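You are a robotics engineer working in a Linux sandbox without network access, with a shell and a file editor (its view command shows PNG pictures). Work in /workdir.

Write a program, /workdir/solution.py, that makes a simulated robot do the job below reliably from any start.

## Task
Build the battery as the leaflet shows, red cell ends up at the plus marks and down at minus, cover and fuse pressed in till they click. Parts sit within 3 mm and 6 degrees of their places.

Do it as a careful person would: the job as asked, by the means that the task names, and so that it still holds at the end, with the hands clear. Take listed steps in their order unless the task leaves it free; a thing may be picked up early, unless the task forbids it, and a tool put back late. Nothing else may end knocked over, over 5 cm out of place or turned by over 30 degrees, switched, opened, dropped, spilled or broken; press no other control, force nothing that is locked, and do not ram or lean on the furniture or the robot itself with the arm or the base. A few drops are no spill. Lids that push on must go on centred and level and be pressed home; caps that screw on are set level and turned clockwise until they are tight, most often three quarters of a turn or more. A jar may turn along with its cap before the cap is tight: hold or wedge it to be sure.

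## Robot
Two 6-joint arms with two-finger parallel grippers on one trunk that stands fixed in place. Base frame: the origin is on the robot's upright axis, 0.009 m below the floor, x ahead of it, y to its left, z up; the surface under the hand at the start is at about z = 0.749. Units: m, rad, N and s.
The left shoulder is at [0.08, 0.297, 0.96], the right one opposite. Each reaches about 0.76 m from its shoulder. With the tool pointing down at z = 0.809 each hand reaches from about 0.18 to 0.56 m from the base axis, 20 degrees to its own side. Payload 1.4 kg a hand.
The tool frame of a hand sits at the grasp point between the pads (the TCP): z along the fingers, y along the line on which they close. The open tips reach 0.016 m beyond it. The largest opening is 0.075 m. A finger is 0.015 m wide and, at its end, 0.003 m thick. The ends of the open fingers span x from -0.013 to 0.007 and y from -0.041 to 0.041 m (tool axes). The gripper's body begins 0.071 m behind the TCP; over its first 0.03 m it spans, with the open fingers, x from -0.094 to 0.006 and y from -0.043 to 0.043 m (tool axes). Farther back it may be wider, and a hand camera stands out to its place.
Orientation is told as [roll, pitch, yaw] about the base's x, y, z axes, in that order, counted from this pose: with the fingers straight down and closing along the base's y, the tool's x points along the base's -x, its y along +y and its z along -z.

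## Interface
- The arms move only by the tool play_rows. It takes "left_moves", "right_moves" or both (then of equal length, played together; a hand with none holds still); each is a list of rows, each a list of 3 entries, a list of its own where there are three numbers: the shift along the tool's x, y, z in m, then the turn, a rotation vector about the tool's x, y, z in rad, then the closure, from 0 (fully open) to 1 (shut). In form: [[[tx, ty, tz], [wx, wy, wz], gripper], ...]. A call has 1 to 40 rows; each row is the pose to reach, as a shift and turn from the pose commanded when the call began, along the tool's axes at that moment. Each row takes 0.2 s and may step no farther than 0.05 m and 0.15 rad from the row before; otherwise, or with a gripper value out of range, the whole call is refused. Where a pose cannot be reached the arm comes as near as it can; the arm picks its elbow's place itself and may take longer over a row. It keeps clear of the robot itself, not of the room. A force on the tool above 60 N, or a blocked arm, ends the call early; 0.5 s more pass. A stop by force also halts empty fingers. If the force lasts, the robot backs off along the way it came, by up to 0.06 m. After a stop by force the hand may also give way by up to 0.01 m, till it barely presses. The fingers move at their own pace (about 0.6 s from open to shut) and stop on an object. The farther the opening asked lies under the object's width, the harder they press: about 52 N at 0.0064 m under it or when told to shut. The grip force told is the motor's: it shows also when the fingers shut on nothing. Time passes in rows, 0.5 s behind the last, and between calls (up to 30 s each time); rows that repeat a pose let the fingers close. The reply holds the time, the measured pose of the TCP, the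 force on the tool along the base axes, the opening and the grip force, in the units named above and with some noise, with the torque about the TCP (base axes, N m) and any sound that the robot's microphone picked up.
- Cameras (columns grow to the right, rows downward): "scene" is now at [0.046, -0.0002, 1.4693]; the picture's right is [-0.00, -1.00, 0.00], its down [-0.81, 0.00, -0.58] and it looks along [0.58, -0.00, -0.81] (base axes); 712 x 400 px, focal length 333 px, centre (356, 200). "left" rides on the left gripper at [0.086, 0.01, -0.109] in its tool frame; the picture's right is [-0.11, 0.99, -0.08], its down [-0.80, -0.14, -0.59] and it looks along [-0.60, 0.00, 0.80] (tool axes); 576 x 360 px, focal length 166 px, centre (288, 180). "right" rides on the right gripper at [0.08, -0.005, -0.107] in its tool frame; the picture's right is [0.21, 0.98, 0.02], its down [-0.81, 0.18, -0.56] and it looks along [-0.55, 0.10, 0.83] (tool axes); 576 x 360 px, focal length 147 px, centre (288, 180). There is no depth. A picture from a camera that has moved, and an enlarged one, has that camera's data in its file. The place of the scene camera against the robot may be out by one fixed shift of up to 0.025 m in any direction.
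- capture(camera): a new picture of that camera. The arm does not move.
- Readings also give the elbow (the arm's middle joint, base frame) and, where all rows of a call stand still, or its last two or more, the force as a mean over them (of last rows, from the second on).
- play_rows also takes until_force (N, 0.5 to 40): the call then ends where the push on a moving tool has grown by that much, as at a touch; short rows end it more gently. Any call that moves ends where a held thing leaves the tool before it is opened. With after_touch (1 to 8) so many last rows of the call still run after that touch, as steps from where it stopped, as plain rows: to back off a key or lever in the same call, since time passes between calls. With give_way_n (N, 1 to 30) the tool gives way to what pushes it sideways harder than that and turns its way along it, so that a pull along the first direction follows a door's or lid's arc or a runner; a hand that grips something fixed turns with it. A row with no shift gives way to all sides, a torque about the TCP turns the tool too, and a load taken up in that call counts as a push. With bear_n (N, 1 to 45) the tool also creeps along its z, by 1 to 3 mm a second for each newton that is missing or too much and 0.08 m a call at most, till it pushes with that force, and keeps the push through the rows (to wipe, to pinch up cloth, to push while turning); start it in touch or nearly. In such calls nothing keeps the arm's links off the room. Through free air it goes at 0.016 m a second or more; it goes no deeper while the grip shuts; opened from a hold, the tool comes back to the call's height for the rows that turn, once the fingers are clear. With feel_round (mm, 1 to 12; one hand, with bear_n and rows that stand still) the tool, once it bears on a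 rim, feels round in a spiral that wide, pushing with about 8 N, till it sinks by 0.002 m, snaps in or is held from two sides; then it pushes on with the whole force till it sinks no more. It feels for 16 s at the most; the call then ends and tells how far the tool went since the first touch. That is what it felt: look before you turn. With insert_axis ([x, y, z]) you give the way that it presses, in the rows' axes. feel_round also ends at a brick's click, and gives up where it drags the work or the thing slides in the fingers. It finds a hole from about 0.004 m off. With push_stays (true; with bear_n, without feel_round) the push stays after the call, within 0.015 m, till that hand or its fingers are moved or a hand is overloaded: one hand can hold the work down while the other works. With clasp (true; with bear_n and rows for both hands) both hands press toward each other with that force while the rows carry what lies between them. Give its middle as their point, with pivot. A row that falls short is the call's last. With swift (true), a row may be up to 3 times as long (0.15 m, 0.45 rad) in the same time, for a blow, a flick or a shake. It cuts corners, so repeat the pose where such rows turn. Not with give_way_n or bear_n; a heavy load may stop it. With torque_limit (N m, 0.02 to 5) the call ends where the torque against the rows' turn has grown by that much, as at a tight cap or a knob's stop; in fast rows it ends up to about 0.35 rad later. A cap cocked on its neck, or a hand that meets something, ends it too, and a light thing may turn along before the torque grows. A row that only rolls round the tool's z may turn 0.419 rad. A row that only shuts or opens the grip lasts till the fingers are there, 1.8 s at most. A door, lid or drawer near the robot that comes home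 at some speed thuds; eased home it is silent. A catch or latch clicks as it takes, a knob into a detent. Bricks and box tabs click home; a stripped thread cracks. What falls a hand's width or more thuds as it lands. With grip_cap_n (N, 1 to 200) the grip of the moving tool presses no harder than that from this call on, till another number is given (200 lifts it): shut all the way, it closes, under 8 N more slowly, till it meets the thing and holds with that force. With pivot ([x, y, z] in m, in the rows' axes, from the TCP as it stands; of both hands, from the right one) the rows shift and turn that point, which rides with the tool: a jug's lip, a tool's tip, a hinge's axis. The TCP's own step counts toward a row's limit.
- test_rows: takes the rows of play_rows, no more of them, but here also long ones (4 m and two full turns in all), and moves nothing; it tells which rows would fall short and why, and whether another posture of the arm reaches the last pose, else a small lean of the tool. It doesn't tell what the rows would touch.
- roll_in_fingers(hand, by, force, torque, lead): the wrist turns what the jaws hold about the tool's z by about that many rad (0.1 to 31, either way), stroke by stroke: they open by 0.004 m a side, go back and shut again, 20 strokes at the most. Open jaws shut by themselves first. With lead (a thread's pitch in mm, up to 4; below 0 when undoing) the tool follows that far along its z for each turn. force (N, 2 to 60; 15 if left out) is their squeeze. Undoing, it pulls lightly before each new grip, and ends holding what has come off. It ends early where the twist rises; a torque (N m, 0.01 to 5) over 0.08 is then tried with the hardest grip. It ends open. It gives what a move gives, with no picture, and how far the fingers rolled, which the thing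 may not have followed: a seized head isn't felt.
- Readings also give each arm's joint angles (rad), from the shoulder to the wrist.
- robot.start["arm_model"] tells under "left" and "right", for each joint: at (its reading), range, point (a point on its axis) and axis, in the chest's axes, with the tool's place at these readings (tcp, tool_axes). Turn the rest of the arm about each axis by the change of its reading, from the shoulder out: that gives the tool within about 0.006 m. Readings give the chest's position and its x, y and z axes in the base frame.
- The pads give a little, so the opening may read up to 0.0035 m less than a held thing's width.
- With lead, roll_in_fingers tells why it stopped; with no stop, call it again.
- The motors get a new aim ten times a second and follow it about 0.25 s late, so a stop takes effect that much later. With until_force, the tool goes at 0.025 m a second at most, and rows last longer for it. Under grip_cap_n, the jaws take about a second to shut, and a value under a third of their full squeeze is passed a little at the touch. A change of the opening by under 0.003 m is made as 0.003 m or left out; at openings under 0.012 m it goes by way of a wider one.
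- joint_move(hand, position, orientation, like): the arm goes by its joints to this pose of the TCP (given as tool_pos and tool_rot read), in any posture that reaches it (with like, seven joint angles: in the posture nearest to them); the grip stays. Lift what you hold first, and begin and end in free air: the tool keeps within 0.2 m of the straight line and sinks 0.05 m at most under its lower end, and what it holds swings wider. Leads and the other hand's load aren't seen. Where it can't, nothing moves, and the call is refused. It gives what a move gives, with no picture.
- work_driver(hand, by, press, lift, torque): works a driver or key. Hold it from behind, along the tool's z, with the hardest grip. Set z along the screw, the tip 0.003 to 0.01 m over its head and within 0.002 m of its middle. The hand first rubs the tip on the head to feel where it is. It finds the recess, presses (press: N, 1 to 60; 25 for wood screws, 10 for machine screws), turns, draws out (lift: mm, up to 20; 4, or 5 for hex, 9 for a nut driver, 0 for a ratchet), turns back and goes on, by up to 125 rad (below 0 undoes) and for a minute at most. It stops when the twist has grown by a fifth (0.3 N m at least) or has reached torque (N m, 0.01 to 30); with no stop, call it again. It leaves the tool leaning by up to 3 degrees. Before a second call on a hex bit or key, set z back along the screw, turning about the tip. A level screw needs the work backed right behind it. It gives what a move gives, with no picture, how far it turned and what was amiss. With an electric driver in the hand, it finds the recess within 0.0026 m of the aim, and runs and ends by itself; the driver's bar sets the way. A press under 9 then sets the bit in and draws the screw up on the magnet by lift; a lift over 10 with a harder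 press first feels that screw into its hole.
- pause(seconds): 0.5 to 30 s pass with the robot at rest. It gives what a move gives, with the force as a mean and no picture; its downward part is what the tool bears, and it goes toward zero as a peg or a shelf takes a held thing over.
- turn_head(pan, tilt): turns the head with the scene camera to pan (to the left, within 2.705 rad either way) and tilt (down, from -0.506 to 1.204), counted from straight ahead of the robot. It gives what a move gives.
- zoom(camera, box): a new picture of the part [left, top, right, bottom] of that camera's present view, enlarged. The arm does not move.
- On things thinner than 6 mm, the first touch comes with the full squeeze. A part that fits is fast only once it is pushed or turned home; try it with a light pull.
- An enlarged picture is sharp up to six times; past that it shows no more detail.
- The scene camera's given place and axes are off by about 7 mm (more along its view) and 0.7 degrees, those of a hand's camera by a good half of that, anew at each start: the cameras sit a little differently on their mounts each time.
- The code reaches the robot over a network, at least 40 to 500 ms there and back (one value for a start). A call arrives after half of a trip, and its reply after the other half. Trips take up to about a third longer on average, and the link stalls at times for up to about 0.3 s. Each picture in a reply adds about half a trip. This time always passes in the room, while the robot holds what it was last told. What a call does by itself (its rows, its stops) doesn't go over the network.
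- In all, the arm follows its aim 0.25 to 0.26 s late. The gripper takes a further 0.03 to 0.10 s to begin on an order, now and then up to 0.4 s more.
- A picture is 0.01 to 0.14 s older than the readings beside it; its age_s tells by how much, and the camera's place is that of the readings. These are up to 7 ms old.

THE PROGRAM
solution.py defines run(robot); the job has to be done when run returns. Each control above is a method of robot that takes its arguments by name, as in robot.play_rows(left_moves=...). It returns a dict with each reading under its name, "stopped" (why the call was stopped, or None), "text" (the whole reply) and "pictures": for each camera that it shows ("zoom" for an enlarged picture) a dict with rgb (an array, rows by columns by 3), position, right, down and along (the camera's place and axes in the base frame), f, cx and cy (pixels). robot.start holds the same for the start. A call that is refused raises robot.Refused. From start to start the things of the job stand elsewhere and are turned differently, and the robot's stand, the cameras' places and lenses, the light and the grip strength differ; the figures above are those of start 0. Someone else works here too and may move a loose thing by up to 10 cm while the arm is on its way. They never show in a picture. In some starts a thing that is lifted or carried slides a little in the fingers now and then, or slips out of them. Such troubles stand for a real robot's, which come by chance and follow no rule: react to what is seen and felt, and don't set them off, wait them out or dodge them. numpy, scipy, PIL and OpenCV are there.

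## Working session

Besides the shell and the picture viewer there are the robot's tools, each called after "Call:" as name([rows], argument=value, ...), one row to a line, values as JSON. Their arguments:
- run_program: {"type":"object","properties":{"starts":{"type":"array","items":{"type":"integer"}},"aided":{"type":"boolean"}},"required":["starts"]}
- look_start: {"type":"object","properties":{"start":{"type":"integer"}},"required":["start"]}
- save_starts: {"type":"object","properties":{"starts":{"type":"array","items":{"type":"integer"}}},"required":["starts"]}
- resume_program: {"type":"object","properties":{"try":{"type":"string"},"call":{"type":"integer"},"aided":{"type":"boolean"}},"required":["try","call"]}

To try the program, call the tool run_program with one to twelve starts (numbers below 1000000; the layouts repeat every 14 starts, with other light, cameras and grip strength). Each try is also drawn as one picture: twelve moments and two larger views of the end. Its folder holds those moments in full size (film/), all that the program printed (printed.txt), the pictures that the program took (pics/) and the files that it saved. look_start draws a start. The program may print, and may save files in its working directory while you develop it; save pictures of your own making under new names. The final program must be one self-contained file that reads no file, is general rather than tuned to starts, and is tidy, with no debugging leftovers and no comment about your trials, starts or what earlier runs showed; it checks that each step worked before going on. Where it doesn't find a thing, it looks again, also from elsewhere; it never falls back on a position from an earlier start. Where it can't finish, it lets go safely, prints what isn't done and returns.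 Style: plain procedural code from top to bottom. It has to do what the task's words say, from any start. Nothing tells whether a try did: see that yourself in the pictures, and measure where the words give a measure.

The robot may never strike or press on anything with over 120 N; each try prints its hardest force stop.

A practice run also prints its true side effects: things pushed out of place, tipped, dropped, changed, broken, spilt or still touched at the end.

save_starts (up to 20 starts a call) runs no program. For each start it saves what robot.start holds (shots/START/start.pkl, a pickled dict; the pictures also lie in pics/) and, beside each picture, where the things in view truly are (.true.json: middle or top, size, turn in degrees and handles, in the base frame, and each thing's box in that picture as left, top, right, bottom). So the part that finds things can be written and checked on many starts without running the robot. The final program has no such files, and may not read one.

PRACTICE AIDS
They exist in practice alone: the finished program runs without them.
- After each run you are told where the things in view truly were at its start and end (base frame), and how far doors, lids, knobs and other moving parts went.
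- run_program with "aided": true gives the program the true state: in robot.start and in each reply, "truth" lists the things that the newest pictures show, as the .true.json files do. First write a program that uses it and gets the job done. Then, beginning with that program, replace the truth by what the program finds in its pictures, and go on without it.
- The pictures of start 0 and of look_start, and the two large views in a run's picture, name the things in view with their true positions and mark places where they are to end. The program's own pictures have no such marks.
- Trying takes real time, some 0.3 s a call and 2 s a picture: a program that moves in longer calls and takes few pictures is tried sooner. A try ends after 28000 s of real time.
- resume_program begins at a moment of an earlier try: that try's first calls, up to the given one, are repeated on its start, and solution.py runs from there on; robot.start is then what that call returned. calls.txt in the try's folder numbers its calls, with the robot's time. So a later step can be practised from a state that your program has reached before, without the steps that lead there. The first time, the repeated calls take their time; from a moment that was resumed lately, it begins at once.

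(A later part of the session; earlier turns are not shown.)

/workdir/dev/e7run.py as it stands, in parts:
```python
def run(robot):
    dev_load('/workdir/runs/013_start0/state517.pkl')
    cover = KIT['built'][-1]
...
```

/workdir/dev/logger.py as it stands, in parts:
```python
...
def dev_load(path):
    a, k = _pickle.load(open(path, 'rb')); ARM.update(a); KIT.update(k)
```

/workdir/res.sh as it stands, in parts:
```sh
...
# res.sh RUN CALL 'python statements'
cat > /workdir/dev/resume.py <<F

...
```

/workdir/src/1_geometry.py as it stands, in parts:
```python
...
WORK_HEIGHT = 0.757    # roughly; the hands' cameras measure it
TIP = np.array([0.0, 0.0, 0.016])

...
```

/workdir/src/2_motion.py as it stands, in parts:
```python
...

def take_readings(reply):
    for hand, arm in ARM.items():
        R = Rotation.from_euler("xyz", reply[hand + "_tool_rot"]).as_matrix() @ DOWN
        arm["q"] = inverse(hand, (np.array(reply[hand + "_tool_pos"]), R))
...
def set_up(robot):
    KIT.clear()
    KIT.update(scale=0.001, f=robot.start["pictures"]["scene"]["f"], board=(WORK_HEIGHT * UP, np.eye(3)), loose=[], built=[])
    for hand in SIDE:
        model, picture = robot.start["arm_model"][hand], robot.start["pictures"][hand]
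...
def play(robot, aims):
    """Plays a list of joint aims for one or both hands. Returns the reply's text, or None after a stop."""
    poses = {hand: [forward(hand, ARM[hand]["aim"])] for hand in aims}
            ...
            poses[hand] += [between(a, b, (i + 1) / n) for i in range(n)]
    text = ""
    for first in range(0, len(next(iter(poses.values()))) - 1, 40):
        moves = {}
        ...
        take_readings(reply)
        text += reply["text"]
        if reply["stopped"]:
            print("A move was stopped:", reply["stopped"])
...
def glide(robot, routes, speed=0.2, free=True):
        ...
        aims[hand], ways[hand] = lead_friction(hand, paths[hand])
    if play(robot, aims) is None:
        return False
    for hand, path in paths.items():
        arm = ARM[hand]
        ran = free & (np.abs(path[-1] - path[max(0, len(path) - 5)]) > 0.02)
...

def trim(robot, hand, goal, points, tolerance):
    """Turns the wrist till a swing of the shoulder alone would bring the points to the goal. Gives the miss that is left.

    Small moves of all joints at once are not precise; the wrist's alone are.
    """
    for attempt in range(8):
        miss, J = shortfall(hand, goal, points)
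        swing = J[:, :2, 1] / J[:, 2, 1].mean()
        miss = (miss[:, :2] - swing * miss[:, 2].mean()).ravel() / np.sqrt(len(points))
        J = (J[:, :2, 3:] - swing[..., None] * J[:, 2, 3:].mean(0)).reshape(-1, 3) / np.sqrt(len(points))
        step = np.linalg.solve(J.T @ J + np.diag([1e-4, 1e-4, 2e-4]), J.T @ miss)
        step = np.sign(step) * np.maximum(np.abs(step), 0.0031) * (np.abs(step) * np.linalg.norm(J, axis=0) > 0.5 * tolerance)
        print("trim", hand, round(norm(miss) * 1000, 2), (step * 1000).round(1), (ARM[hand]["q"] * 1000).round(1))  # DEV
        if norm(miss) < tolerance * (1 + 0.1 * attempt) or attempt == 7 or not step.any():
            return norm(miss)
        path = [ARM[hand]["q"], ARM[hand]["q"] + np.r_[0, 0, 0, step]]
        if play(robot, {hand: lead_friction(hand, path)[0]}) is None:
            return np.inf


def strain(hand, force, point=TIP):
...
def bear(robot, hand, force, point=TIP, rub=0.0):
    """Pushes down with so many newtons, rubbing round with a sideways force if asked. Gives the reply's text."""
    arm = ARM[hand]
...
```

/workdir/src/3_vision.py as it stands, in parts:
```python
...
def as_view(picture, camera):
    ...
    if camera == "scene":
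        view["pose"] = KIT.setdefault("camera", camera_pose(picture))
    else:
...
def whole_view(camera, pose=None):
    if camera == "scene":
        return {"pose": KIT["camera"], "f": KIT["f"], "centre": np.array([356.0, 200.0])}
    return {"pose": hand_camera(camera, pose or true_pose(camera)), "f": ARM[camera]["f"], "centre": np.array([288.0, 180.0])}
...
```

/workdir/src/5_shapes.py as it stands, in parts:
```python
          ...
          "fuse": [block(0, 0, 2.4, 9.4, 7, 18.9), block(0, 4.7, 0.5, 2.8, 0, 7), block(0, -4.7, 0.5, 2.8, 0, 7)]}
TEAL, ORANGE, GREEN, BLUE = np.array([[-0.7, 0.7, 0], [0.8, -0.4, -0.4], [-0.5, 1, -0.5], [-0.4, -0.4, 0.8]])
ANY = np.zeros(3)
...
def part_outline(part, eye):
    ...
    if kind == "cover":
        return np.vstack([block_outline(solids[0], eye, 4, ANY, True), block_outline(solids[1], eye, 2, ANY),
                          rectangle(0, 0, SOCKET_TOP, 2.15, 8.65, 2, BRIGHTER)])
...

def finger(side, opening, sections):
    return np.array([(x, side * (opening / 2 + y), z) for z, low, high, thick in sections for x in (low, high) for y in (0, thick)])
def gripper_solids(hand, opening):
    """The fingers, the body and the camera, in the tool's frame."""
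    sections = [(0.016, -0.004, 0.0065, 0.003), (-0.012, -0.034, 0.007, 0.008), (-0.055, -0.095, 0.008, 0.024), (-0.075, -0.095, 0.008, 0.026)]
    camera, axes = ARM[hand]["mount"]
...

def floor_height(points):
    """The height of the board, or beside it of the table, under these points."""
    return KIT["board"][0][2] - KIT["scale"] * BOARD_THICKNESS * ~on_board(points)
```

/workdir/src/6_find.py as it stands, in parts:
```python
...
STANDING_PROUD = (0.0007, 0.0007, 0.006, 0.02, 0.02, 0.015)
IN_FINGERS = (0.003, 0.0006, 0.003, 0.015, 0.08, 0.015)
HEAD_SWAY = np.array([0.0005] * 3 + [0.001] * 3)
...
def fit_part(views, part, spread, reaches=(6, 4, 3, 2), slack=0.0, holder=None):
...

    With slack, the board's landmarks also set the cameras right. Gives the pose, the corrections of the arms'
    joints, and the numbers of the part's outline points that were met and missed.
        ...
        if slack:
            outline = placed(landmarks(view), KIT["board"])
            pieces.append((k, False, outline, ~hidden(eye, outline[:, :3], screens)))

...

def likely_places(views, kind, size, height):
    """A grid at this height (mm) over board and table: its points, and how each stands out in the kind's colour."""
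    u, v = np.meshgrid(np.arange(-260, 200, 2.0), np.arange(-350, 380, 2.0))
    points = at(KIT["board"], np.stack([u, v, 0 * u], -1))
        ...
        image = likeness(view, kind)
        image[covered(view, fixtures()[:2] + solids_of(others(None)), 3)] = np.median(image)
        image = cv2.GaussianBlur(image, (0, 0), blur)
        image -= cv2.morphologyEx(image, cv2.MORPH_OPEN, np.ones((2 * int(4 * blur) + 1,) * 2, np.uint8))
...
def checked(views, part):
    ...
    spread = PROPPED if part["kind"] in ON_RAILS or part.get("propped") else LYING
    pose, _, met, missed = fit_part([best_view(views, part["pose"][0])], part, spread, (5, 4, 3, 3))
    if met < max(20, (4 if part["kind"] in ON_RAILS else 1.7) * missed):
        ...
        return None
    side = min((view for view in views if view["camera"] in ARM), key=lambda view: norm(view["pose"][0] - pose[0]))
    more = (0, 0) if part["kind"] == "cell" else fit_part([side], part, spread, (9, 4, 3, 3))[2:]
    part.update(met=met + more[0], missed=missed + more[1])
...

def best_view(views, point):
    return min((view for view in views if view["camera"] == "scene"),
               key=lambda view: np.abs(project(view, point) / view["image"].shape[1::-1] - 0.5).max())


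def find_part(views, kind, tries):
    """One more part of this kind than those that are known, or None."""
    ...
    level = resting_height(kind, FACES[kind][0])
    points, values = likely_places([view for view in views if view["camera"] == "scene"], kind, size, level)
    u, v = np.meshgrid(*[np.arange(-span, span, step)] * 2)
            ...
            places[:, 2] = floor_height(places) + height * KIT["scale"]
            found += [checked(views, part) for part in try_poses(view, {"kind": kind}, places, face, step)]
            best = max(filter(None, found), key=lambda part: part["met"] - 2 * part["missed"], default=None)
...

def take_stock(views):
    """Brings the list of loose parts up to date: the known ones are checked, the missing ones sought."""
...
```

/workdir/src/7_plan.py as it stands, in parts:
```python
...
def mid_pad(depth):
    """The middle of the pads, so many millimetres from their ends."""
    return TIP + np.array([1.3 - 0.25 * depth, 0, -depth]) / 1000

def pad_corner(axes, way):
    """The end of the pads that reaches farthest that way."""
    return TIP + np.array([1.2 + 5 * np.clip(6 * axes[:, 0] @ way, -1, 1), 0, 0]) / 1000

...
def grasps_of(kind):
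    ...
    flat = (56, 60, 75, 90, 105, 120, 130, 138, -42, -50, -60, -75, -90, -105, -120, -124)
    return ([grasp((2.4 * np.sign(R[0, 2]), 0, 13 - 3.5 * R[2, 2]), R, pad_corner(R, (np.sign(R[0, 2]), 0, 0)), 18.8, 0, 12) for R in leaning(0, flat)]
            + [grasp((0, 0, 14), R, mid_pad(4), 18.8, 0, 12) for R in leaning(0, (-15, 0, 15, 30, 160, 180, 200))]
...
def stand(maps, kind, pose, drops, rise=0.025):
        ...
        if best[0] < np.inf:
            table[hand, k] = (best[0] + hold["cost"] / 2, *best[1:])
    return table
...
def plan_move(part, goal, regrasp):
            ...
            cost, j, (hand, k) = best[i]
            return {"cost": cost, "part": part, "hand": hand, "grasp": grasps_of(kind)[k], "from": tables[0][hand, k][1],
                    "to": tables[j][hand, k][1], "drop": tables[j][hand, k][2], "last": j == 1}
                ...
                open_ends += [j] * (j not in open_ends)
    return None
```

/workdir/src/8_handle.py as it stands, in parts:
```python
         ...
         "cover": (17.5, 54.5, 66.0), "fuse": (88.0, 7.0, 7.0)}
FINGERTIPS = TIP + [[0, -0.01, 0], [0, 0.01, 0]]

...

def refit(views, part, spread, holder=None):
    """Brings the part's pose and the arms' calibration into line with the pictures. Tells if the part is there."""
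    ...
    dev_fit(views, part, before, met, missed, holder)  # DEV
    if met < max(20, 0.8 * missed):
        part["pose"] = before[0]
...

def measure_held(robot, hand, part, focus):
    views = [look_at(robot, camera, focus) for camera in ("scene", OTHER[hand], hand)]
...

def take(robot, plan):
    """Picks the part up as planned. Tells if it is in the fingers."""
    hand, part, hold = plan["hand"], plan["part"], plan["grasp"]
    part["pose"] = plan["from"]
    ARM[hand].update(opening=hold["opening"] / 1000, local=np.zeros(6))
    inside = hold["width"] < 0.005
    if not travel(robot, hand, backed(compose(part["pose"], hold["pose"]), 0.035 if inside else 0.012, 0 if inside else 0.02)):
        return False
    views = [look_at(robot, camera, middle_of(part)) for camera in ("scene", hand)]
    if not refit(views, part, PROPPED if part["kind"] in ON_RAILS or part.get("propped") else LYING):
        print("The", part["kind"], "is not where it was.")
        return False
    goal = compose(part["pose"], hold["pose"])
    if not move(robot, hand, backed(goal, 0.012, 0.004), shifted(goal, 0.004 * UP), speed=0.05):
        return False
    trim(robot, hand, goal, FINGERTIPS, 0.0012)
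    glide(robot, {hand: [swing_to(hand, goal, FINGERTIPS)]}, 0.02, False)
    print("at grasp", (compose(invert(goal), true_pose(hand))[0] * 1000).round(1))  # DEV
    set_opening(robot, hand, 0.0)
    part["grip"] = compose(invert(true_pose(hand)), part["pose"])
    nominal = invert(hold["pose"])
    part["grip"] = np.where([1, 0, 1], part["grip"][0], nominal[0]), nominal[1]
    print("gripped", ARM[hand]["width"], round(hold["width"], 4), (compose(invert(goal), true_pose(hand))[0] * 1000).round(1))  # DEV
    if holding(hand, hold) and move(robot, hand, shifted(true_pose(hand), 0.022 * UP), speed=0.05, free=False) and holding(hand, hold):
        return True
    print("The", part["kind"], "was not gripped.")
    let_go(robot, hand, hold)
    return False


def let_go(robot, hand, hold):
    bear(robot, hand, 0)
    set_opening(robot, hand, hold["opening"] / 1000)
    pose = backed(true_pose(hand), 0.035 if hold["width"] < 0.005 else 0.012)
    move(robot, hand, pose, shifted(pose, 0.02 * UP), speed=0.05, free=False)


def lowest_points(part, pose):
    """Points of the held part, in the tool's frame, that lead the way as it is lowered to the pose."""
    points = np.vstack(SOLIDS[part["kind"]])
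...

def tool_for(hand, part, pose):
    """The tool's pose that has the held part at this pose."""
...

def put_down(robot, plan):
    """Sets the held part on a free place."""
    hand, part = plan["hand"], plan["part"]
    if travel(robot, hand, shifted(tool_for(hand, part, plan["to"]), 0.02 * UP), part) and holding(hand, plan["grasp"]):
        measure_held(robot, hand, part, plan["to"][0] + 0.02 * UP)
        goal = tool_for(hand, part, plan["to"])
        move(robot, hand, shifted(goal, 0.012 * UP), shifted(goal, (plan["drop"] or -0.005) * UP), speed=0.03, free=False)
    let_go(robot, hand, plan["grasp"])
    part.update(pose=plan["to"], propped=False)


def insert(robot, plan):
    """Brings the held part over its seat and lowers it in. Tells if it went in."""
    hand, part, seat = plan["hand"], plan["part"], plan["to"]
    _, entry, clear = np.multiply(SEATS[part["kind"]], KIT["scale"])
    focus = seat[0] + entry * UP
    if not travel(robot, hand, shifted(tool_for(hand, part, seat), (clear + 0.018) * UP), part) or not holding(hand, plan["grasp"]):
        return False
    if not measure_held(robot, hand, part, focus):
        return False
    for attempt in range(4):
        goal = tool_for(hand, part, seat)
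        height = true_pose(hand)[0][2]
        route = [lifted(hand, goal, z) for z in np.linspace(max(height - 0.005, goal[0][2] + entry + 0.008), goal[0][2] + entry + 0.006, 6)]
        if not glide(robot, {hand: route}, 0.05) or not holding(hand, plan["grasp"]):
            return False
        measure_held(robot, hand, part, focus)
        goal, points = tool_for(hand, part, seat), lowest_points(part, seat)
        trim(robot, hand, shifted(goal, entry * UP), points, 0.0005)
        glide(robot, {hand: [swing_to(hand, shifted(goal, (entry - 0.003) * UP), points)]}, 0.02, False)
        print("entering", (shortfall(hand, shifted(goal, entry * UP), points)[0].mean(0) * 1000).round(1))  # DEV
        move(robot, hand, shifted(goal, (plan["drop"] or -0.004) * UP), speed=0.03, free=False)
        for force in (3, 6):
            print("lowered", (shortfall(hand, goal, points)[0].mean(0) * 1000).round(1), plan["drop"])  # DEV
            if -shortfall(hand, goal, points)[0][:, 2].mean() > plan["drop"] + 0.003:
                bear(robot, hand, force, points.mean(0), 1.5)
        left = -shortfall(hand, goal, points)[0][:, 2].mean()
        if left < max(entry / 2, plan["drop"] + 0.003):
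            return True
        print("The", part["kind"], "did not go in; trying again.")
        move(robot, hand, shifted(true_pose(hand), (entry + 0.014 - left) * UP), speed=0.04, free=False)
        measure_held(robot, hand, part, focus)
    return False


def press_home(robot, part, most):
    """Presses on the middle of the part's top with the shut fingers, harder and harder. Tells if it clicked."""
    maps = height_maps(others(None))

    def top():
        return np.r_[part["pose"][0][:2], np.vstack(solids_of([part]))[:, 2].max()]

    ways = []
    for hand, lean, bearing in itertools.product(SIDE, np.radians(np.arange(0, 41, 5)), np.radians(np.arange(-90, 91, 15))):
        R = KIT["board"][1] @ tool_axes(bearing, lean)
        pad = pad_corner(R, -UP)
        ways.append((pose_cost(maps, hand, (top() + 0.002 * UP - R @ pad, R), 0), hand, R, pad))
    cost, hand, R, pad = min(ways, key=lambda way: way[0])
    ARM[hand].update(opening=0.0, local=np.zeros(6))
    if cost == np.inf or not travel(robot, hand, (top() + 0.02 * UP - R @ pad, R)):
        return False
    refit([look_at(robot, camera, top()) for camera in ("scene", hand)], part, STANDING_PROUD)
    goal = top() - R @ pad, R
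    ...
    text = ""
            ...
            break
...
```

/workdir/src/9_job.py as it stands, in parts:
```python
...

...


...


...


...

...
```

View /workdir/a.png

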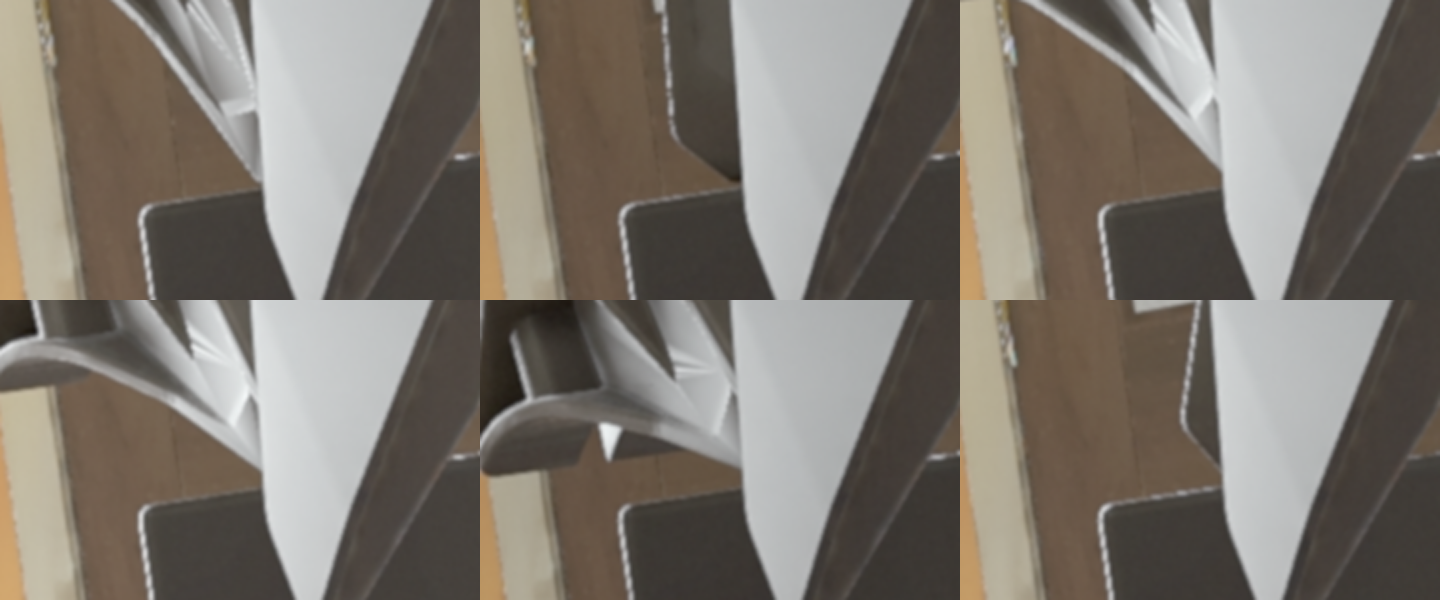

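```bash
cd /workdir && grep -a -o "heard[^|]\{0,40\}" runs/013_start0/calls.pkl | head -3; python3 - <<'EOF'
import sys; sys.path.insert(0,'/workdir/dev')
from util import *
for i,c in enumerate(calls('/workdir/runs/013_start0')):
    if c[2].get('heard'): print(i,c[0],repr(c[2]['heard']))
def sub(p,*pairs):
    p='/workdir/src/'+p; s=open(p).read()
    for a,b in pairs:
        assert s.count(a)==1,(p,a,s.count(a)); s=s.replace(a,b)
    open(p,'w').write(s)
open('/workdir/dev/ed.py','w').write('''def sub(p,*pairs):
    p='/workdir/src/'+p; s=open(p).read()
    for a,b in pairs:
        assert s.count(a)==1,(p,a,s.count(a)); s=s.replace(a,b)
    open(p,'w').write(s)
def func(p,name,new):
    import re
    p='/workdir/src/'+p; s=open(p).read()
    a=s.index('def '+name+'('); m=re.search(r'\\n\\n\\n(?=\\S)|\\n*\\Z',s[a:])
    rest=s[a+m.start():]
    open(p,'w').write(s[:a]+new.strip('\\n')+rest if new else s[:a]+rest.lstrip('\\n'))
''')
from ed import *
sub('1_geometry.py',('TIP = np.array([0.0, 0.0, 0.016])','TIP = np.array([0.0, 0.0, 0.017])'))
sub('2_motion.py',('''def take_readings(reply):
''','''def take_readings(reply):
    KIT["clicks"] += any(sound in str(reply.get("heard")) for sound in ("click", "snap"))
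'''),('loose=[], built=[])','\n               loose=[], built=[], failed=[], clicks=0)'),
 ('np.eye(3)), \n','np.eye(3)),\n'),
 ('''Returns the reply's text, or None after a stop."""''','''Tells if they ran to their end."""'''),
 ('    text = ""\n',''),('        text += reply["text"]\n',''),('            return None\n    return text\n','            return False\n    return True\n'),
 ('    if play(robot, aims) is None:','    if not play(robot, aims):'),
 (''' if asked. Gives the reply's text."""''',''' if asked."""'''))
func('2_motion.py','trim','''
def trim(robot, hand, goal, points, tolerance):
    """Turns the wrist till a swing of the shoulder alone would bring the points to the goal. Tells if any turn was needed.

    Small moves of all joints at once are not precise; the wrist's alone are.
    """
    for attempt in range(7):
        miss, J = shortfall(hand, goal, points)
        swing = J[:, :2, 1] / J[:, 2, 1].mean()
        miss = (miss[:, :2] - swing * miss[:, 2].mean()).ravel() / np.sqrt(len(points))
        J = (J[:, :2, 3:] - swing[..., None] * J[:, 2, 3:].mean(0)).reshape(-1, 3) / np.sqrt(len(points))
        step = np.linalg.solve(J.T @ J + np.diag([1e-4, 1e-4, 2e-4]), J.T @ miss)
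        step = np.sign(step) * np.maximum(np.abs(step), 0.0031) * (np.abs(step) * np.linalg.norm(J, axis=0) > 0.5 * tolerance)
        print("trim", hand, round(norm(miss) * 1000, 2), (step * 1000).round(1), (ARM[hand]["q"] * 1000).round(1))  # DEV
        if norm(miss) < tolerance * (1 + 0.1 * attempt) or not step.any():
            break
        if not play(robot, {hand: lead_friction(hand, [ARM[hand]["q"], ARM[hand]["q"] + np.r_[0, 0, 0, step]])[0]}):
            break
    return attempt > 0
''')
sub('5_shapes.py',('(0.016, -0.004, 0.0065, 0.003)','(TIP[2], -0.0065, 0.006, 0.003)'),
 ('block_outline(solids[1], eye, 2, ANY),','block_outline(solids[1], eye, 2, ANY, True),'))
func('5_shapes.py','floor_height','''
def floor_height(points):
    """The height of the battery, the board or the table under these points."""
    on_battery = np.all(np.abs(within(KIT["board"], points)[..., :2]) < (26, 59), axis=-1)
    battery = SEATS["cover"][0] + COVER_TOP if built("cover") else BASE_TOP
    return KIT["board"][0][2] + KIT["scale"] * (battery * on_battery - BOARD_THICKNESS * ~on_board(points))
''')
sub('5_shapes.py',('def finger(side','''def built(kind):
    return [part for part in KIT["built"] if part["kind"] == kind]


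def finger(side'''),('TEAL, ORANGE, GREEN','''# For each kind: the height of its origin when built in, how much higher it begins to engage,
# and how much higher it clears all that is built before it.
SEATS = {"cell": (36.6, 21.9, 65.0), "spacer": (61.5, 8.0, 8.0), "contact board": (72.0, 7.0, 7.0),
         "cover": (18.0, 54.0, 66.0), "fuse": (88.4, 7.0, 7.0)}
TEAL, ORANGE, GREEN'''))
sub('7_plan.py',('np.array([1.3 - 0.25 * depth, 0, -depth])','np.array([0, 0, -depth])'),
 ('np.array([1.2 + 5 * np.clip(6 * axes[:, 0] @ way, -1, 1), 0, 0])','np.array([6.2 * np.clip(6 * axes[:, 0] @ way, -1, 1), 0, 0])'),
 ('13 - 3.5 * R[2, 2]','13 - 4.5 * R[2, 2]'),
 ('table[hand, k] = (best[0] + hold["cost"] / 2, *best[1:])','table[hand, k] = (best[0] + hold["cost"] / 2 + 0.5 * KIT["failed"].count((kind, hand, k)), *best[1:])'),
 ('''"part": part, "hand": hand, "grasp": grasps_of(kind)[k], "from"''','''"part": part, "hand": hand, "number": k, "grasp": grasps_of(kind)[k], "from"'''))
sub('6_find.py',('''            outline = placed(landmarks(view), KIT["board"])
''','''            outline = np.vstack([placed(landmarks(view), KIT["board"])]
                                + [placed(part_outline(cover, within(cover["pose"], eye)), cover["pose"])
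                                   for cover in built("cover") if cover is not part])
'''),("With slack, the board's landmarks also set","With slack, the landmarks and the fitted cover also set"),
 ('''        image[covered(view, fixtures()[:2] + solids_of(others(None)), 3)] = np.median(image)
''','''        if kind != "fuse":
            image[covered(view, fixtures()[:2] * (kind != "cell") + solids_of(others(None)), 3)] = np.median(image)
'''),
 ('np.arange(-260, 200, 2.0), np.arange(-350, 380, 2.0)','np.arange(-300, 420, 2.0), np.arange(-540, 600, 2.0)'),
 ('''    side = min((view for view in views if view["camera"] in ARM), key=lambda view: norm(view["pose"][0] - pose[0]))
    more = (0, 0) if part["kind"] == "cell" else''','''    side = min((view for view in views if view["camera"] in ARM), key=lambda view: norm(view["pose"][0] - pose[0]), default=None)
    more = (0, 0) if part["kind"] == "cell" or side is None else'''))
func('6_find.py','take_stock','')
func('6_find.py','survey','''
def survey(robot, wide):
    """Pictures from the head of the board and its surroundings, or, if wide, of all the table within reach."""
    tiles = [(0, 0), (0, 215), (0, -215)] + wide * [(u, v) for u in (0, 250) for v in range(-430, 431, 215) if u or abs(v) > 215]
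    views = [look(robot, "scene", at(KIT["board"], corners((u - 240, v - 150, 0), (u + 190, v + 150, 0)))) for u, v in tiles]
    return views if align(views[0]) else None


def side_views(robot):
    """Pictures of the board from the resting hands."""
    views = [look(robot, hand, at(KIT["board"], [(u, side * v, z) for u in (-120, 140) for v in (0, 270) for z in (0, 70)]))
             for hand, side in SIDE.items()]
    for view in views:
        align(view)
    return views


def seek_missing(views):
    for kind, tries in (("spacer", 2), ("contact board", 2), ("cell", 8), ("cover", 8), ("spacer", 10), ("contact board", 10), ("fuse", 12)):
        while missing(kind):
            part = find_part(views, kind, tries)
            if part is None:
                break
            KIT["loose"].append(part)
            print("found", kind, within(KIT["board"], middle_of(part)).round(), part["pose"][1][:, 2].round(2), part["met"], part["missed"])  # DEV


def take_stock(robot, wide=False):
    """Brings the list of loose parts up to date: the known ones are checked, the missing ones sought."""
    views = survey(robot, wide) or (find_board(robot) and survey(robot, wide))
    if not views:
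        return False
    for part in list(KIT["loose"]):
        if checked(views, part) is None:
            print("lost", part["kind"], within(KIT["board"], middle_of(part)).round())  # DEV
            forget(part)
    if any(map(missing, SOLIDS)):
        seek_missing(views + side_views(robot))
    return True
''')
func('6_find.py','count','''
def missing(kind):
    return sum(part["kind"] == kind for part in others(None)) < (len(POCKETS) if kind == "cell" else 1)
''')
EOF
```

```text
heard: snap
heard
507 play_rows 'snap'
```

```bash
cd /workdir && python3 - <<'EOF'
import sys; sys.path.insert(0,'/workdir/dev')
from ed import *
func('6_find.py','checked','''
def checked(views, part, sides=()):
    """The part with its pose refined from above and also scored from the side, or None if it is not there."""
    spread = PROPPED if part["kind"] in ON_RAILS or part.get("propped") else LYING
    pose, _, met, missed = fit_part([best_view(views, part["pose"][0])], part, spread, (5, 4, 3, 3))
    if met < max(20, (4 if part["kind"] in ON_RAILS else 1.7) * missed):
        return None
    part["pose"] = pose
    if any(norm(middle_of(part) - middle_of(other)) < 0.012 for other in others(part) if other["kind"] == part["kind"]):
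        return None
    sides = sorted((view for view in sides if in_picture(view, project(view, middle_of(part)))), key=lambda view: norm(view["pose"][0] - pose[0]))
    more = fit_part(sides[:1], part, spread, (9, 4, 3, 3))[2:] if sides and part["kind"] != "cell" else (0, 0)
    part.update(met=met + more[0], missed=missed + more[1])
    return part
''')
func('6_find.py','best_view','''
def best_view(views, point):
    return min(views, key=lambda view: np.abs(project(view, point) / view["image"].shape[1::-1] - 0.5).max())
''')
sub('6_find.py',('def find_part(views, kind, tries):','def find_part(views, sides, kind, tries):'),
 ('likely_places([view for view in views if view["camera"] == "scene"], kind','likely_places(views, kind'),
 ('found += [checked(views, part) for','found += [checked(views, part, sides) for'),
 ('def seek_missing(views):','def seek_missing(views, sides):'),('find_part(views, kind, tries)\n','find_part(views, sides, kind, tries)\n'),
 ('seek_missing(views + side_views(robot))','seek_missing(views, side_views(robot) + KIT.pop("near_views", []))'),
 ('IN_FINGERS = ','ASKEW = (0.004, 0.004, 0.004, 0.15, 0.15, 0.15)\nIN_FINGERS = '))
p='/workdir/src/8_handle.py'; s=open(p).read()
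s=s[:s.index('# For each kind: the height')]+s[s.index('FINGERTIPS = '):]
open(p,'w').write(s)
func('8_handle.py','measure_held','''
def start_from_best(views, part, poses, spread, holder=None):
    """Gives the part that one of the poses from which it fits the pictures best, and tells which it is."""
    scores = []
    for pose in poses:
        part["pose"] = pose
        met, missed = fit_part(views, part, spread, (12, 4, 3, 2), 1.0, holder)[2:]
        scores.append((met - missed) / (met + missed + 20))
    print("guesses", np.round(scores, 2))  # DEV
    part["pose"] = poses[np.argmax(scores)]
    return np.argmax(scores)


def close_views(robot, cameras, part, point):
    return [look_at(robot, camera, point, 3.6 if part["kind"] == "fuse" else 2.2) for camera in cameras]


def measure_held(robot, hand, part, focus):
    """Measures how the part lies in the fingers, also where it has slid or swung in them."""
    views = close_views(robot, ("scene", OTHER[hand], hand), part, focus)
    tool, pad = true_pose(hand), mid_pad(6)
    part["pose"] = compose(tool, part["grip"])
    if refit(views, part, IN_FINGERS, hand, 1.5):
        return True
    poses = [shifted(compose(tool, compose((pad - ry(angle) @ pad, ry(angle)), part["grip"])), -slide * UP)
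             for slide in (0, 0.005, 0.01) for angle in (0, -0.17, 0.17, -0.35, 0.35)]
    start_from_best(views, part, poses, IN_FINGERS, hand)
    return refit(views, part, IN_FINGERS, hand)
''')
sub('8_handle.py',('def refit(views, part, spread, holder=None):','def refit(views, part, spread, holder=None, odds=0.8):'),
  ('max(20, 0.8 * missed)','max(20, odds * missed)'),('if play(robot, aims) is None:','if not play(robot, aims):'),
  ('force = 0.0\n','force = 3.0\n'),('(1.5 if far > 0.02 else 0.6)','(2.0 if far > 0.02 else 1.0)'))
func('8_handle.py','take','''
def take(robot, plan):
    """Picks the part up as planned. Tells if it is in the fingers."""
    hand, part, hold = plan["hand"], plan["part"], plan["grasp"]
    part["pose"] = pose = plan["from"]
    ARM[hand].update(opening=hold["opening"] / 1000, local=np.zeros(6))
    if not travel(robot, hand, backed(compose(pose, hold["pose"]), 0.012, 0.02)):
        return False
    middle, spread = middle_of(part), PROPPED if part["kind"] in ON_RAILS or part.get("propped") else LYING
    views = close_views(robot, ("scene", hand), part, middle)
    reverse = compose((middle - rz(np.pi) @ middle, rz(np.pi)), pose)
    if part["kind"] == "fuse" and abs(pose[1][2, 2]) < 0.5 and start_from_best(views, part, [pose, reverse], spread):
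        print("The fuse lies the other way round.")
        return False
    if not refit(views, part, spread):
        print("The", part["kind"], "is not where it was.")
        forget(part)
        KIT["near_views"] = views[1:]
        return False
    goal, room = compose(part["pose"], hold["pose"]), hold["opening"] / 1000 - hold["width"]
    rise = 0.005 if room > 0.011 else 0.017
    if not move(robot, hand, backed(goal, 0.012, rise), shifted(goal, rise * UP), speed=0.05):
        return False
    trim(robot, hand, goal, FINGERTIPS, np.clip(room / 10, 0.0005, 0.0014))
    glide(robot, {hand: [swing_to(hand, shifted(goal, max(rise - 0.008, 0) * UP), FINGERTIPS)]}, 0.02, False)
    if rise > 0.008:
        move(robot, hand, goal, speed=0.02, free=False)
    print("at grasp", (compose(invert(goal), true_pose(hand))[0] * 1000).round(1))  # DEV
    if norm(true_pose(hand)[0] - goal[0]) < 0.006:
        set_opening(robot, hand, 0.0)
        found, nominal = compose(invert(true_pose(hand)), part["pose"]), invert(hold["pose"])
        part["grip"] = np.where([1, 0, 1], found[0], nominal[0]), nominal[1]
        print("gripped", ARM[hand]["width"], round(hold["width"], 4), (compose(invert(goal), true_pose(hand))[0] * 1000).round(1))  # DEV
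        if holding(hand, hold) and move(robot, hand, shifted(true_pose(hand), 0.022 * UP), speed=0.05, free=False) and holding(hand, hold):
            return True
    print("The", part["kind"], "was not gripped.")
    let_go(robot, hand, hold)
    return False
''')
sub('8_handle.py',('backed(true_pose(hand), 0.035 if hold["width"] < 0.005 else 0.012)','backed(true_pose(hand))'))
func('8_handle.py','tool_for','''
def tool_for(part, pose):
    """The tool's pose that has the held part at this pose."""
    return compose(pose, invert(part["grip"]))
''')
func('8_handle.py','put_down','''
def put_down(robot, plan):
    """Sets the held part on a free place."""
    hand, part = plan["hand"], plan["part"]
    if travel(robot, hand, shifted(tool_for(part, plan["to"]), 0.02 * UP), part) and holding(hand, plan["grasp"]):
        measure_held(robot, hand, part, middle_of(dict(part, pose=plan["to"])) + 0.02 * UP)
        goal = tool_for(part, plan["to"])
        move(robot, hand, shifted(goal, 0.012 * UP), shifted(goal, (plan["drop"] or -0.005) * UP), speed=0.03, free=False)
    let_go(robot, hand, plan["grasp"])
    part.update(pose=plan["to"], propped=False)


def put_aside(robot, plan):
    """Sets the held part on the best free place for this grasp, or else back where it was."""
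    part, key = plan["part"], (plan["hand"], plan["number"])
    maps = height_maps(others(part))
    tables = [stand(maps, part["kind"], pose, [(0, 0)]) for pose in spare_poses(maps, part)]
    ways = [table[key] for table in tables if key in table] or [(0, plan["from"])]
    put_down(robot, dict(plan, to=min(ways, key=lambda way: way[0])[1], drop=0))


def watch(robot, hand, point):
    """Brings the hand's camera near to the point, from its own side."""
    R = rest_pose(hand)[1]
    ARM[hand]["opening"] = 0.0
    travel(robot, hand, (point + [-0.07, 0.27 * SIDE[hand], 0.11] - R @ ARM[hand]["mount"][0], R))
''')
func('8_handle.py','insert','''
def insert(robot, plan):
    """Brings the held part over its seat and lowers it in. Tells if it went in."""
    hand, part, seat = plan["hand"], plan["part"], plan["to"]
    _, entry, clear, enough = np.multiply(SEATS[part["kind"]], KIT["scale"])
    focus, fine = seat[0] + entry * UP, part["kind"] == "fuse"
    if not travel(robot, hand, shifted(tool_for(part, seat), (clear + 0.018) * UP), part) or not holding(hand, plan["grasp"]):
        return False
    if fine:
        watch(robot, OTHER[hand], focus)
    for attempt in range(3):
        if not measure_held(robot, hand, part, focus):
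            return False
        goal, points = tool_for(part, seat), lowest_points(part, seat)
        rise = -shortfall(hand, goal, points)[0][:, 2].mean()
        route = [lifted(hand, goal, goal[0][2] + z) for z in np.linspace(max(rise, entry + 0.012), entry + 0.006, 6)]
        if not glide(robot, {hand: route}, 0.05) or not holding(hand, plan["grasp"]):
            return False
        for _ in range(3 if fine or attempt else 1):
            measure_held(robot, hand, part, focus)
            goal, points = tool_for(part, seat), lowest_points(part, seat)
            if not trim(robot, hand, shifted(goal, entry * UP), points, 0.0005):
                break
        glide(robot, {hand: [swing_to(hand, shifted(goal, (entry - 0.003) * UP), points)]}, 0.02, False)
        print("entering", (shortfall(hand, shifted(goal, entry * UP), points)[0].mean(0) * 1000).round(1))  # DEV
        move(robot, hand, shifted(goal, (plan["drop"] if plan["drop"] > 0.004 else -0.004) * UP), speed=0.03, free=False)
        for force in (0, 3, 6):
            if force:
                bear(robot, hand, force, points.mean(0), 1.5)
            left = -shortfall(hand, goal, points)[0][:, 2].mean()
            print("lowered", force, (shortfall(hand, goal, points)[0].mean(0) * 1000).round(1), plan["drop"])  # DEV
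            if left < min(enough, plan["drop"] + 0.003):
                break
        if left < enough:
            return True
        print("The", part["kind"], "did not go in.")
        move(robot, hand, shifted(true_pose(hand), max(entry + 0.014 - left, 0.014) * UP), speed=0.04, free=False)
    return False
''')
func('8_handle.py','press_home','''
def press_home(robot, part, most):
    """Presses on the middle of the part's top with the shut fingers, harder and harder till it clicks."""
    maps = height_maps(others(None))

    def top():
        return part["pose"][0] + part["pose"][1][:, 2] * np.sign(part["pose"][1][2, 2]) * KIT["scale"] * np.vstack(SOLIDS[part["kind"]])[:, 2].max()

    ways = []
    for hand, lean, bearing in itertools.product(SIDE, np.radians(np.arange(0, 41, 5)), np.radians(np.arange(-90, 91, 15))):
        R = KIT["board"][1] @ tool_axes(bearing, lean)
        pad = pad_corner(R, -UP / 4)
        ways.append((pose_cost(maps, hand, (top() + 0.005 * UP - R @ pad, R), 0, 0.008) + 5 * lean, hand, R, pad))
    cost, hand, R, pad = min(ways, key=lambda way: way[0])
    ARM[hand].update(opening=0.0, local=np.zeros(6))
    if cost < np.inf and travel(robot, hand, (top() + 0.02 * UP - R @ pad, R)):
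        refit(close_views(robot, ("scene", hand), part, top()), part, STANDING_PROUD)
        goal, clicks = (top() - R @ pad, R), KIT["clicks"]
        move(robot, hand, shifted(goal, 0.006 * UP), speed=0.04)
        trim(robot, hand, goal, pad[None], 0.0007)
        glide(robot, {hand: [swing_to(hand, shifted(goal, -0.002 * UP), pad[None])]}, 0.02, False)
        for force in np.arange(5, most + 1, 5):
            if not bear(robot, hand, force, pad) or KIT["clicks"] > clicks or norm(shortfall(hand, goal, pad[None])[0][0, :2]) > 0.005:
                break
            print("press", force, (shortfall(hand, goal, pad[None])[0][0] * 1000).round(1), ARM[hand]["force"])  # DEV
        print("pressed", force, KIT["clicks"] - clicks, R[2, 2])  # DEV
        bear(robot, hand, 0)
        move(robot, hand, shifted(true_pose(hand), 0.02 * UP), speed=0.06, free=False)
    go_to_rest(robot, hand)
''')
sub('5_shapes.py',('''how much higher it begins to engage,
# and how much higher it clears all that is built before it.
SEATS = {"cell": (36.6, 21.9, 65.0), "spacer": (61.5, 8.0, 8.0), "contact board": (72.0, 7.0, 7.0),
         "cover": (18.0, 54.0, 66.0), "fuse": (88.4, 7.0, 7.0)}''','''and how much higher it begins to engage,
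# clears all that is built before it, and is in far enough to be let go.
SEATS = {"cell": (36.6, 21.9, 65.0, 17.0), "spacer": (61.5, 8.0, 8.0, 3.5), "contact board": (72.0, 7.0, 7.0, 3.5),
         "cover": (18.0, 54.0, 66.0, 5.0), "fuse": (88.4, 7.0, 7.0, 4.2)}'''))
open('/workdir/src/9_job.py','w').write('''# ---------------------------------------------------------------- the job

WORKING_DISTANCE = 0.39
CLICKING = ("cover", "fuse")


def build_order(robot):
    """The leaflet's steps as (kind, seat on the board): back row, then front row, each with its plus marks first."""
    view, redness = look_at(robot, "scene", at(KIT["board"], (LABEL_U, 0, 0))), []
    for u, v in POCKETS:
        r, g, _ = np.median(sample(view["image"], project(view, at(KIT["board"], circle(LABEL_U + u, v, 0.7, 7)[None, :, :3])))[0], axis=0)
        redness.append((r - g) / (r + g + 1))
    plus = [(k % 2 == 1) == (np.median(redness[1::2]) > np.median(redness[::2])) for k in range(len(POCKETS))]
    order = sorted(range(len(POCKETS)), key=lambda k: (-POCKETS[k][0], not plus[k]))
    return ([("cell", ((*POCKETS[k], SEATS["cell"][0]), FLAT if plus[k] else UPSIDE_DOWN)) for k in order]
            + [(kind, ((0, 0, SEATS[kind][0]), FLAT)) for kind in ("spacer", "contact board", "cover", "fuse")])


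def seat_pose(kind, seat):
    if kind == "fuse":
        cover = built("cover")[0]["pose"]
        return at(cover, (0, 0, SOCKET_TOP - SEATS[kind][1])), rz(heading(cover[1][:, 0]))
    return at(KIT["board"], seat[0]), KIT["board"][1] @ seat[1]


def look_from_elsewhere(robot):
    """Seeks the missing parts all over the table, and with the hands' cameras behind what hides them from the head."""
    take_stock(robot, wide=True)
    for hand, side in SIDE.items():
        if any(map(missing, SOLIDS)):
            ARM[hand]["opening"] = FULL_OPENING
            travel(robot, hand, (at(KIT["board"], (70, -40 * side, 200)), tool_axes(-1.3 * side, 0.5)))
            views = [look(robot, hand, at(KIT["board"], corners((-60, v - 90, 0), (170, v + 90, 0)))) for v in (0, 170 * side)]
            if align(views[0]):
                views = [dict(view, pose=views[0]["pose"]) for view in views]
                seek_missing(views, ())
            go_to_rest(robot, hand)


def plan_step(kind, seat):
    pose = seat_pose(kind, seat)
    drops = [(0, 0), (0.006, 0.3), (0.013, 0.6)] if kind == "cell" else [(0, 0), (0.003, 1)]
    goal = stand(height_maps(others(None)), kind, pose, drops, SEATS[kind][1] * KIT["scale"] + 0.015)
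    parts = [part for part in KIT["loose"] if part["kind"] == kind]
    parts = [part for part in parts if part["pose"][1][2, 2] * pose[1][2, 2] > -0.5] or parts * (not missing(kind))
    plans = list(filter(None, [plan_move(part, goal, False) for part in parts]))
    if not any(plan["cost"] < 9 for plan in plans):
        plans = filter(None, [plan_move(part, goal, True) for part in parts])
    return min(plans, key=lambda plan: plan["cost"], default=None)


def carry_out(robot, plan):
    """One pick and place, from rest to rest. Tells if the part went into its seat."""
    hand, part = plan["hand"], plan["part"]
    print("PLAN", part["kind"], hand, round(plan["cost"], 1), plan["last"], plan["drop"], plan["number"], round(plan["grasp"]["width"], 3), within(KIT["board"], plan["from"][0]).round(), within(KIT["board"], plan["to"][0]).round())  # DEV
    worked = take(robot, plan)
    if worked and not plan["last"]:
        put_down(robot, plan)
    elif worked:
        worked = insert(robot, plan)
        if part["kind"] == "fuse":
            go_to_rest(robot, OTHER[hand])
        if worked or not holding(hand, plan["grasp"]):
            print("let go", worked, ARM[hand]["width"])  # DEV
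            let_go(robot, hand, plan["grasp"])
        else:
            put_aside(robot, plan)
    if not worked:
        KIT["failed"].append((part["kind"], hand, plan["number"]))
    go_to_rest(robot, hand)
    return worked and plan["last"]


def height_over_seat(robot, part, seat):
    """How high (mm) the part stands over its seat; None if it isn't there, and infinite if it is askew."""
    entry, enough = SEATS[part["kind"]][1::2]
    part["pose"] = seat
    views = close_views(robot, ("scene", *SIDE), part, middle_of(part))
    if not refit(views, part, STANDING_PROUD, odds=1.3):
        start_from_best(views, part, [shifted(seat, rise * KIT["scale"] * UP) for rise in np.linspace(0, min(entry, 22), 4)], ASKEW)
        if not refit(views, part, ASKEW):
            return None
    off = (part["pose"][0] - seat[0]) / KIT["scale"]
    tilt = norm(part["pose"][1][:, 2] - seat[1][:, 2])
    print("SEATED", part["kind"], off.round(1), np.degrees(tilt).round(1))  # DEV
    return off[2] if norm(off[:2]) < 2.5 and off[2] < enough + 1 and tilt < (0.25 if part["kind"] == "fuse" else 0.07) else np.inf


def settle(robot, part, seat, clicks):
    """Checks the part in its seat and presses it home where that is needed. Tells if it is home."""
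    clicking = part["kind"] in CLICKING
    for presses in range(3):
        height = height_over_seat(robot, part, seat)
        if height is None or height == np.inf:
            break
        if height < 1.8 and (not clicking or KIT["clicks"] > clicks or presses == 2):
            part["silent"] = clicking and KIT["clicks"] == clicks
            return True
        if presses < 2:
            press_home(robot, part, 55 if clicking else 15 + 20 * presses)
    print("The", part["kind"], "is not in its seat.")
    part["propped"] = True
    return False


def start_up(robot):
    """Finds the kit board and calibrates by it. Tells if that worked."""
    set_up(robot)
    for hand in SIDE:
        renew_aim(robot, hand)
    glide(robot, {hand: [rest_angles(hand)] for hand in SIDE})
    for pan, tilt in ((-0.1, 1.0), (0.2, 0.9), (-0.4, 0.9), (0.0, 1.15)):
        robot.turn_head(pan=pan, tilt=tilt)
        KIT["camera"] = camera_pose(robot.capture(camera="scene")["pictures"]["scene"])
        if find_board(robot):
            sight_fingers(robot)
            return sight_board(robot, LABEL_VIEWS) or (find_board(robot) and sight_board(robot, LABEL_VIEWS))
    return False


def clear_the_way(robot, goal):
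    """Puts on the board the loose parts that it would run into on its way to the goal."""
    for _ in range(5):
        take_stock(robot)
        reach = within(KIT["board"], goal[0])[0]
        strays = [part for part in KIT["loose"] if not on_board(middle_of(part))
                  and np.all(np.abs(within(KIT["board"], middle_of(part))[:2] - (reach / 2, 0)) < (175 + abs(reach) / 2, 315))]
        plan = next(filter(None, (plan_move(part, None, True) for part in strays)), None)
        if plan is None:
            return
        carry_out(robot, plan)


def move_board(robot, goal, tolerance):
    """Slides the board to the goal. Tells if it is there."""
    for _ in range(3):
        clear_the_way(robot, goal)
        slide_board(robot, goal, tolerance / 2)
        print("BOARD", ((KIT["board"][0] - goal[0]) * 1000).round(1), np.degrees(turn_vector(KIT["board"][1] @ goal[1].T)).round(1))  # DEV
        if norm((KIT["board"][0] - goal[0])[:2]) < tolerance:
            return True
    return False


def build(robot):
    """Takes the leaflet's steps in turn, as far as they can be done. Gives those that are left."""
    steps, tries = build_order(robot)[len(KIT["built"]):], 0
    while steps and tries < 10:
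        dev_save(len(KIT["built"]))  # DEV
        plan = take_stock(robot) and plan_step(*steps[0])
        if not plan:
            look_from_elsewhere(robot)
            plan = plan_step(*steps[0])
        tries, clicks = tries + (1 if plan else 4), KIT["clicks"]
        if plan and carry_out(robot, plan) and settle(robot, plan["part"], plan["to"], clicks):
            forget(plan["part"])
            KIT["built"].append(plan["part"])
            steps, tries = steps[1:], 0
            KIT["failed"].clear()
    return steps


def run(robot):
    if not start_up(robot):
        print("Not done: the kit board was not found, and nothing is built.")
        return
    KIT["home"] = home = KIT["board"]
    dev_save("start")  # DEV
    move_board(robot, shifted(home, home[1][:, 0] * (WORKING_DISTANCE - home[0][0])), 0.02)
    sight_board(robot, LABEL_VIEWS[-1:])
    faults = ["the " + kind + " is not built in" for kind, _ in build(robot)]
    faults += ["no click was heard from the " + part["kind"] for part in KIT["built"] if part["silent"]]
    dev_save("built")  # DEV
    if not move_board(robot, home, 0.01):
        faults.append("the kit board is not quite back in its place")
    print("Not done: " + "; ".join(faults) + "." if faults else "The battery is built.")
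''')
s=open('/workdir/dev/logger.py').read()
s=s.replace("ARM.update(a); KIT.update(k)","ARM.update(a); KIT.update({'failed': [], 'clicks': 0}); KIT.update(k)")
open('/workdir/dev/logger.py','w').write(s)
sub('3_vision.py',('KIT.setdefault("camera", camera_pose(picture))','KIT["camera"]'))
EOF
./res.sh 013_start0 517 'KIT["built"][-1]["pose"] = shifted(KIT["built"][-1]["pose"], -0.0001*UP); height_over_seat(robot, KIT["built"][-1], seat_pose("cover", ((0,0,18), FLAT))); print(build(robot)); move_board(robot, KIT["home"], 0.01)'; sed -i 's/while steps and tries < 10/while steps and tries < 3/' solution.py
```

```text
(no output)
```

Call:
resume_program(try="013_start0", call=665)

```text
start 0: the program ran to its end; ended at 1293 s after 125 calls; force stops 0; side effects: none; picture: runs/018_start0/film.png
truly, at the start (base frame, m): battery cell middle [0.455, 0.061, 0.795], turned -118.0 degrees; battery cell middle [0.459, 0.144, 0.795], turned 114.0 degrees; battery cell middle [0.44, 0.176, 0.795], turned 150.0 degrees; battery cell middle [0.445, 0.28, 0.795], turned -72.0 degrees; battery cell middle [0.497, 0.063, 0.795], turned 76.0 degrees; battery cell middle [0.485, 0.19, 0.795], turned 96.0 degrees; battery cell middle [0.496, 0.226, 0.795], turned -162.0 degrees; battery cell middle [0.558, 0.103, 0.795], turned 46.0 degrees; battery cell middle [0.53, 0.146, 0.795], turned -35.0 degrees; battery cell middle [0.579, 0.21, 0.795], turned -20.0 degrees; cell spacer middle [0.608, -0.187, 0.779], turned 86.0 degrees; contact board middle [0.688, -0.174, 0.776], turned 103.0 degrees; battery cover middle [0.673, 0.205, 0.802], turned 95.0 degrees; blade fuse middle [0.501, -0.153, 0.764], turned -149.0 degrees; blue t-shirt middle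 [0.507, 0.489, 0.781], its own corners (two of the hem, then the upper outer ends) [[0.431, 0.472, 0.751], [0.501, 0.491, 0.751], [0.57, 0.395, 0.75], [0.444, 0.557, 0.75]], the middle of its top edge [0.594, 0.475, 0.754], 20% lying open; battery base middle [0.593, 0.003, 0.775], turned -83.0 degrees
truly, at the end (base frame, m): battery cover middle [0.592, -0.004, 0.821], turned 97.0 degrees; blade fuse middle [0.592, -0.004, 0.864], turned 98.0 degrees; blue t-shirt middle [0.507, 0.489, 0.781], its own corners (two of the hem, then the upper outer ends) [[0.431, 0.472, 0.751], [0.501, 0.491, 0.751], [0.57, 0.395, 0.75], [0.444, 0.557, 0.75]], the middle of its top edge [0.594, 0.475, 0.754], 20% lying open; folded blue t-shirt middle [0.614, -0.471, 0.801], turned -83.0 degrees; folded blue t-shirt middle [0.615, -0.47, 0.78], turned -82.0 degrees; folded blue t-shirt middle [0.62, -0.477, 0.759], turned -85.0 degrees
real s 386 cpu 17
```

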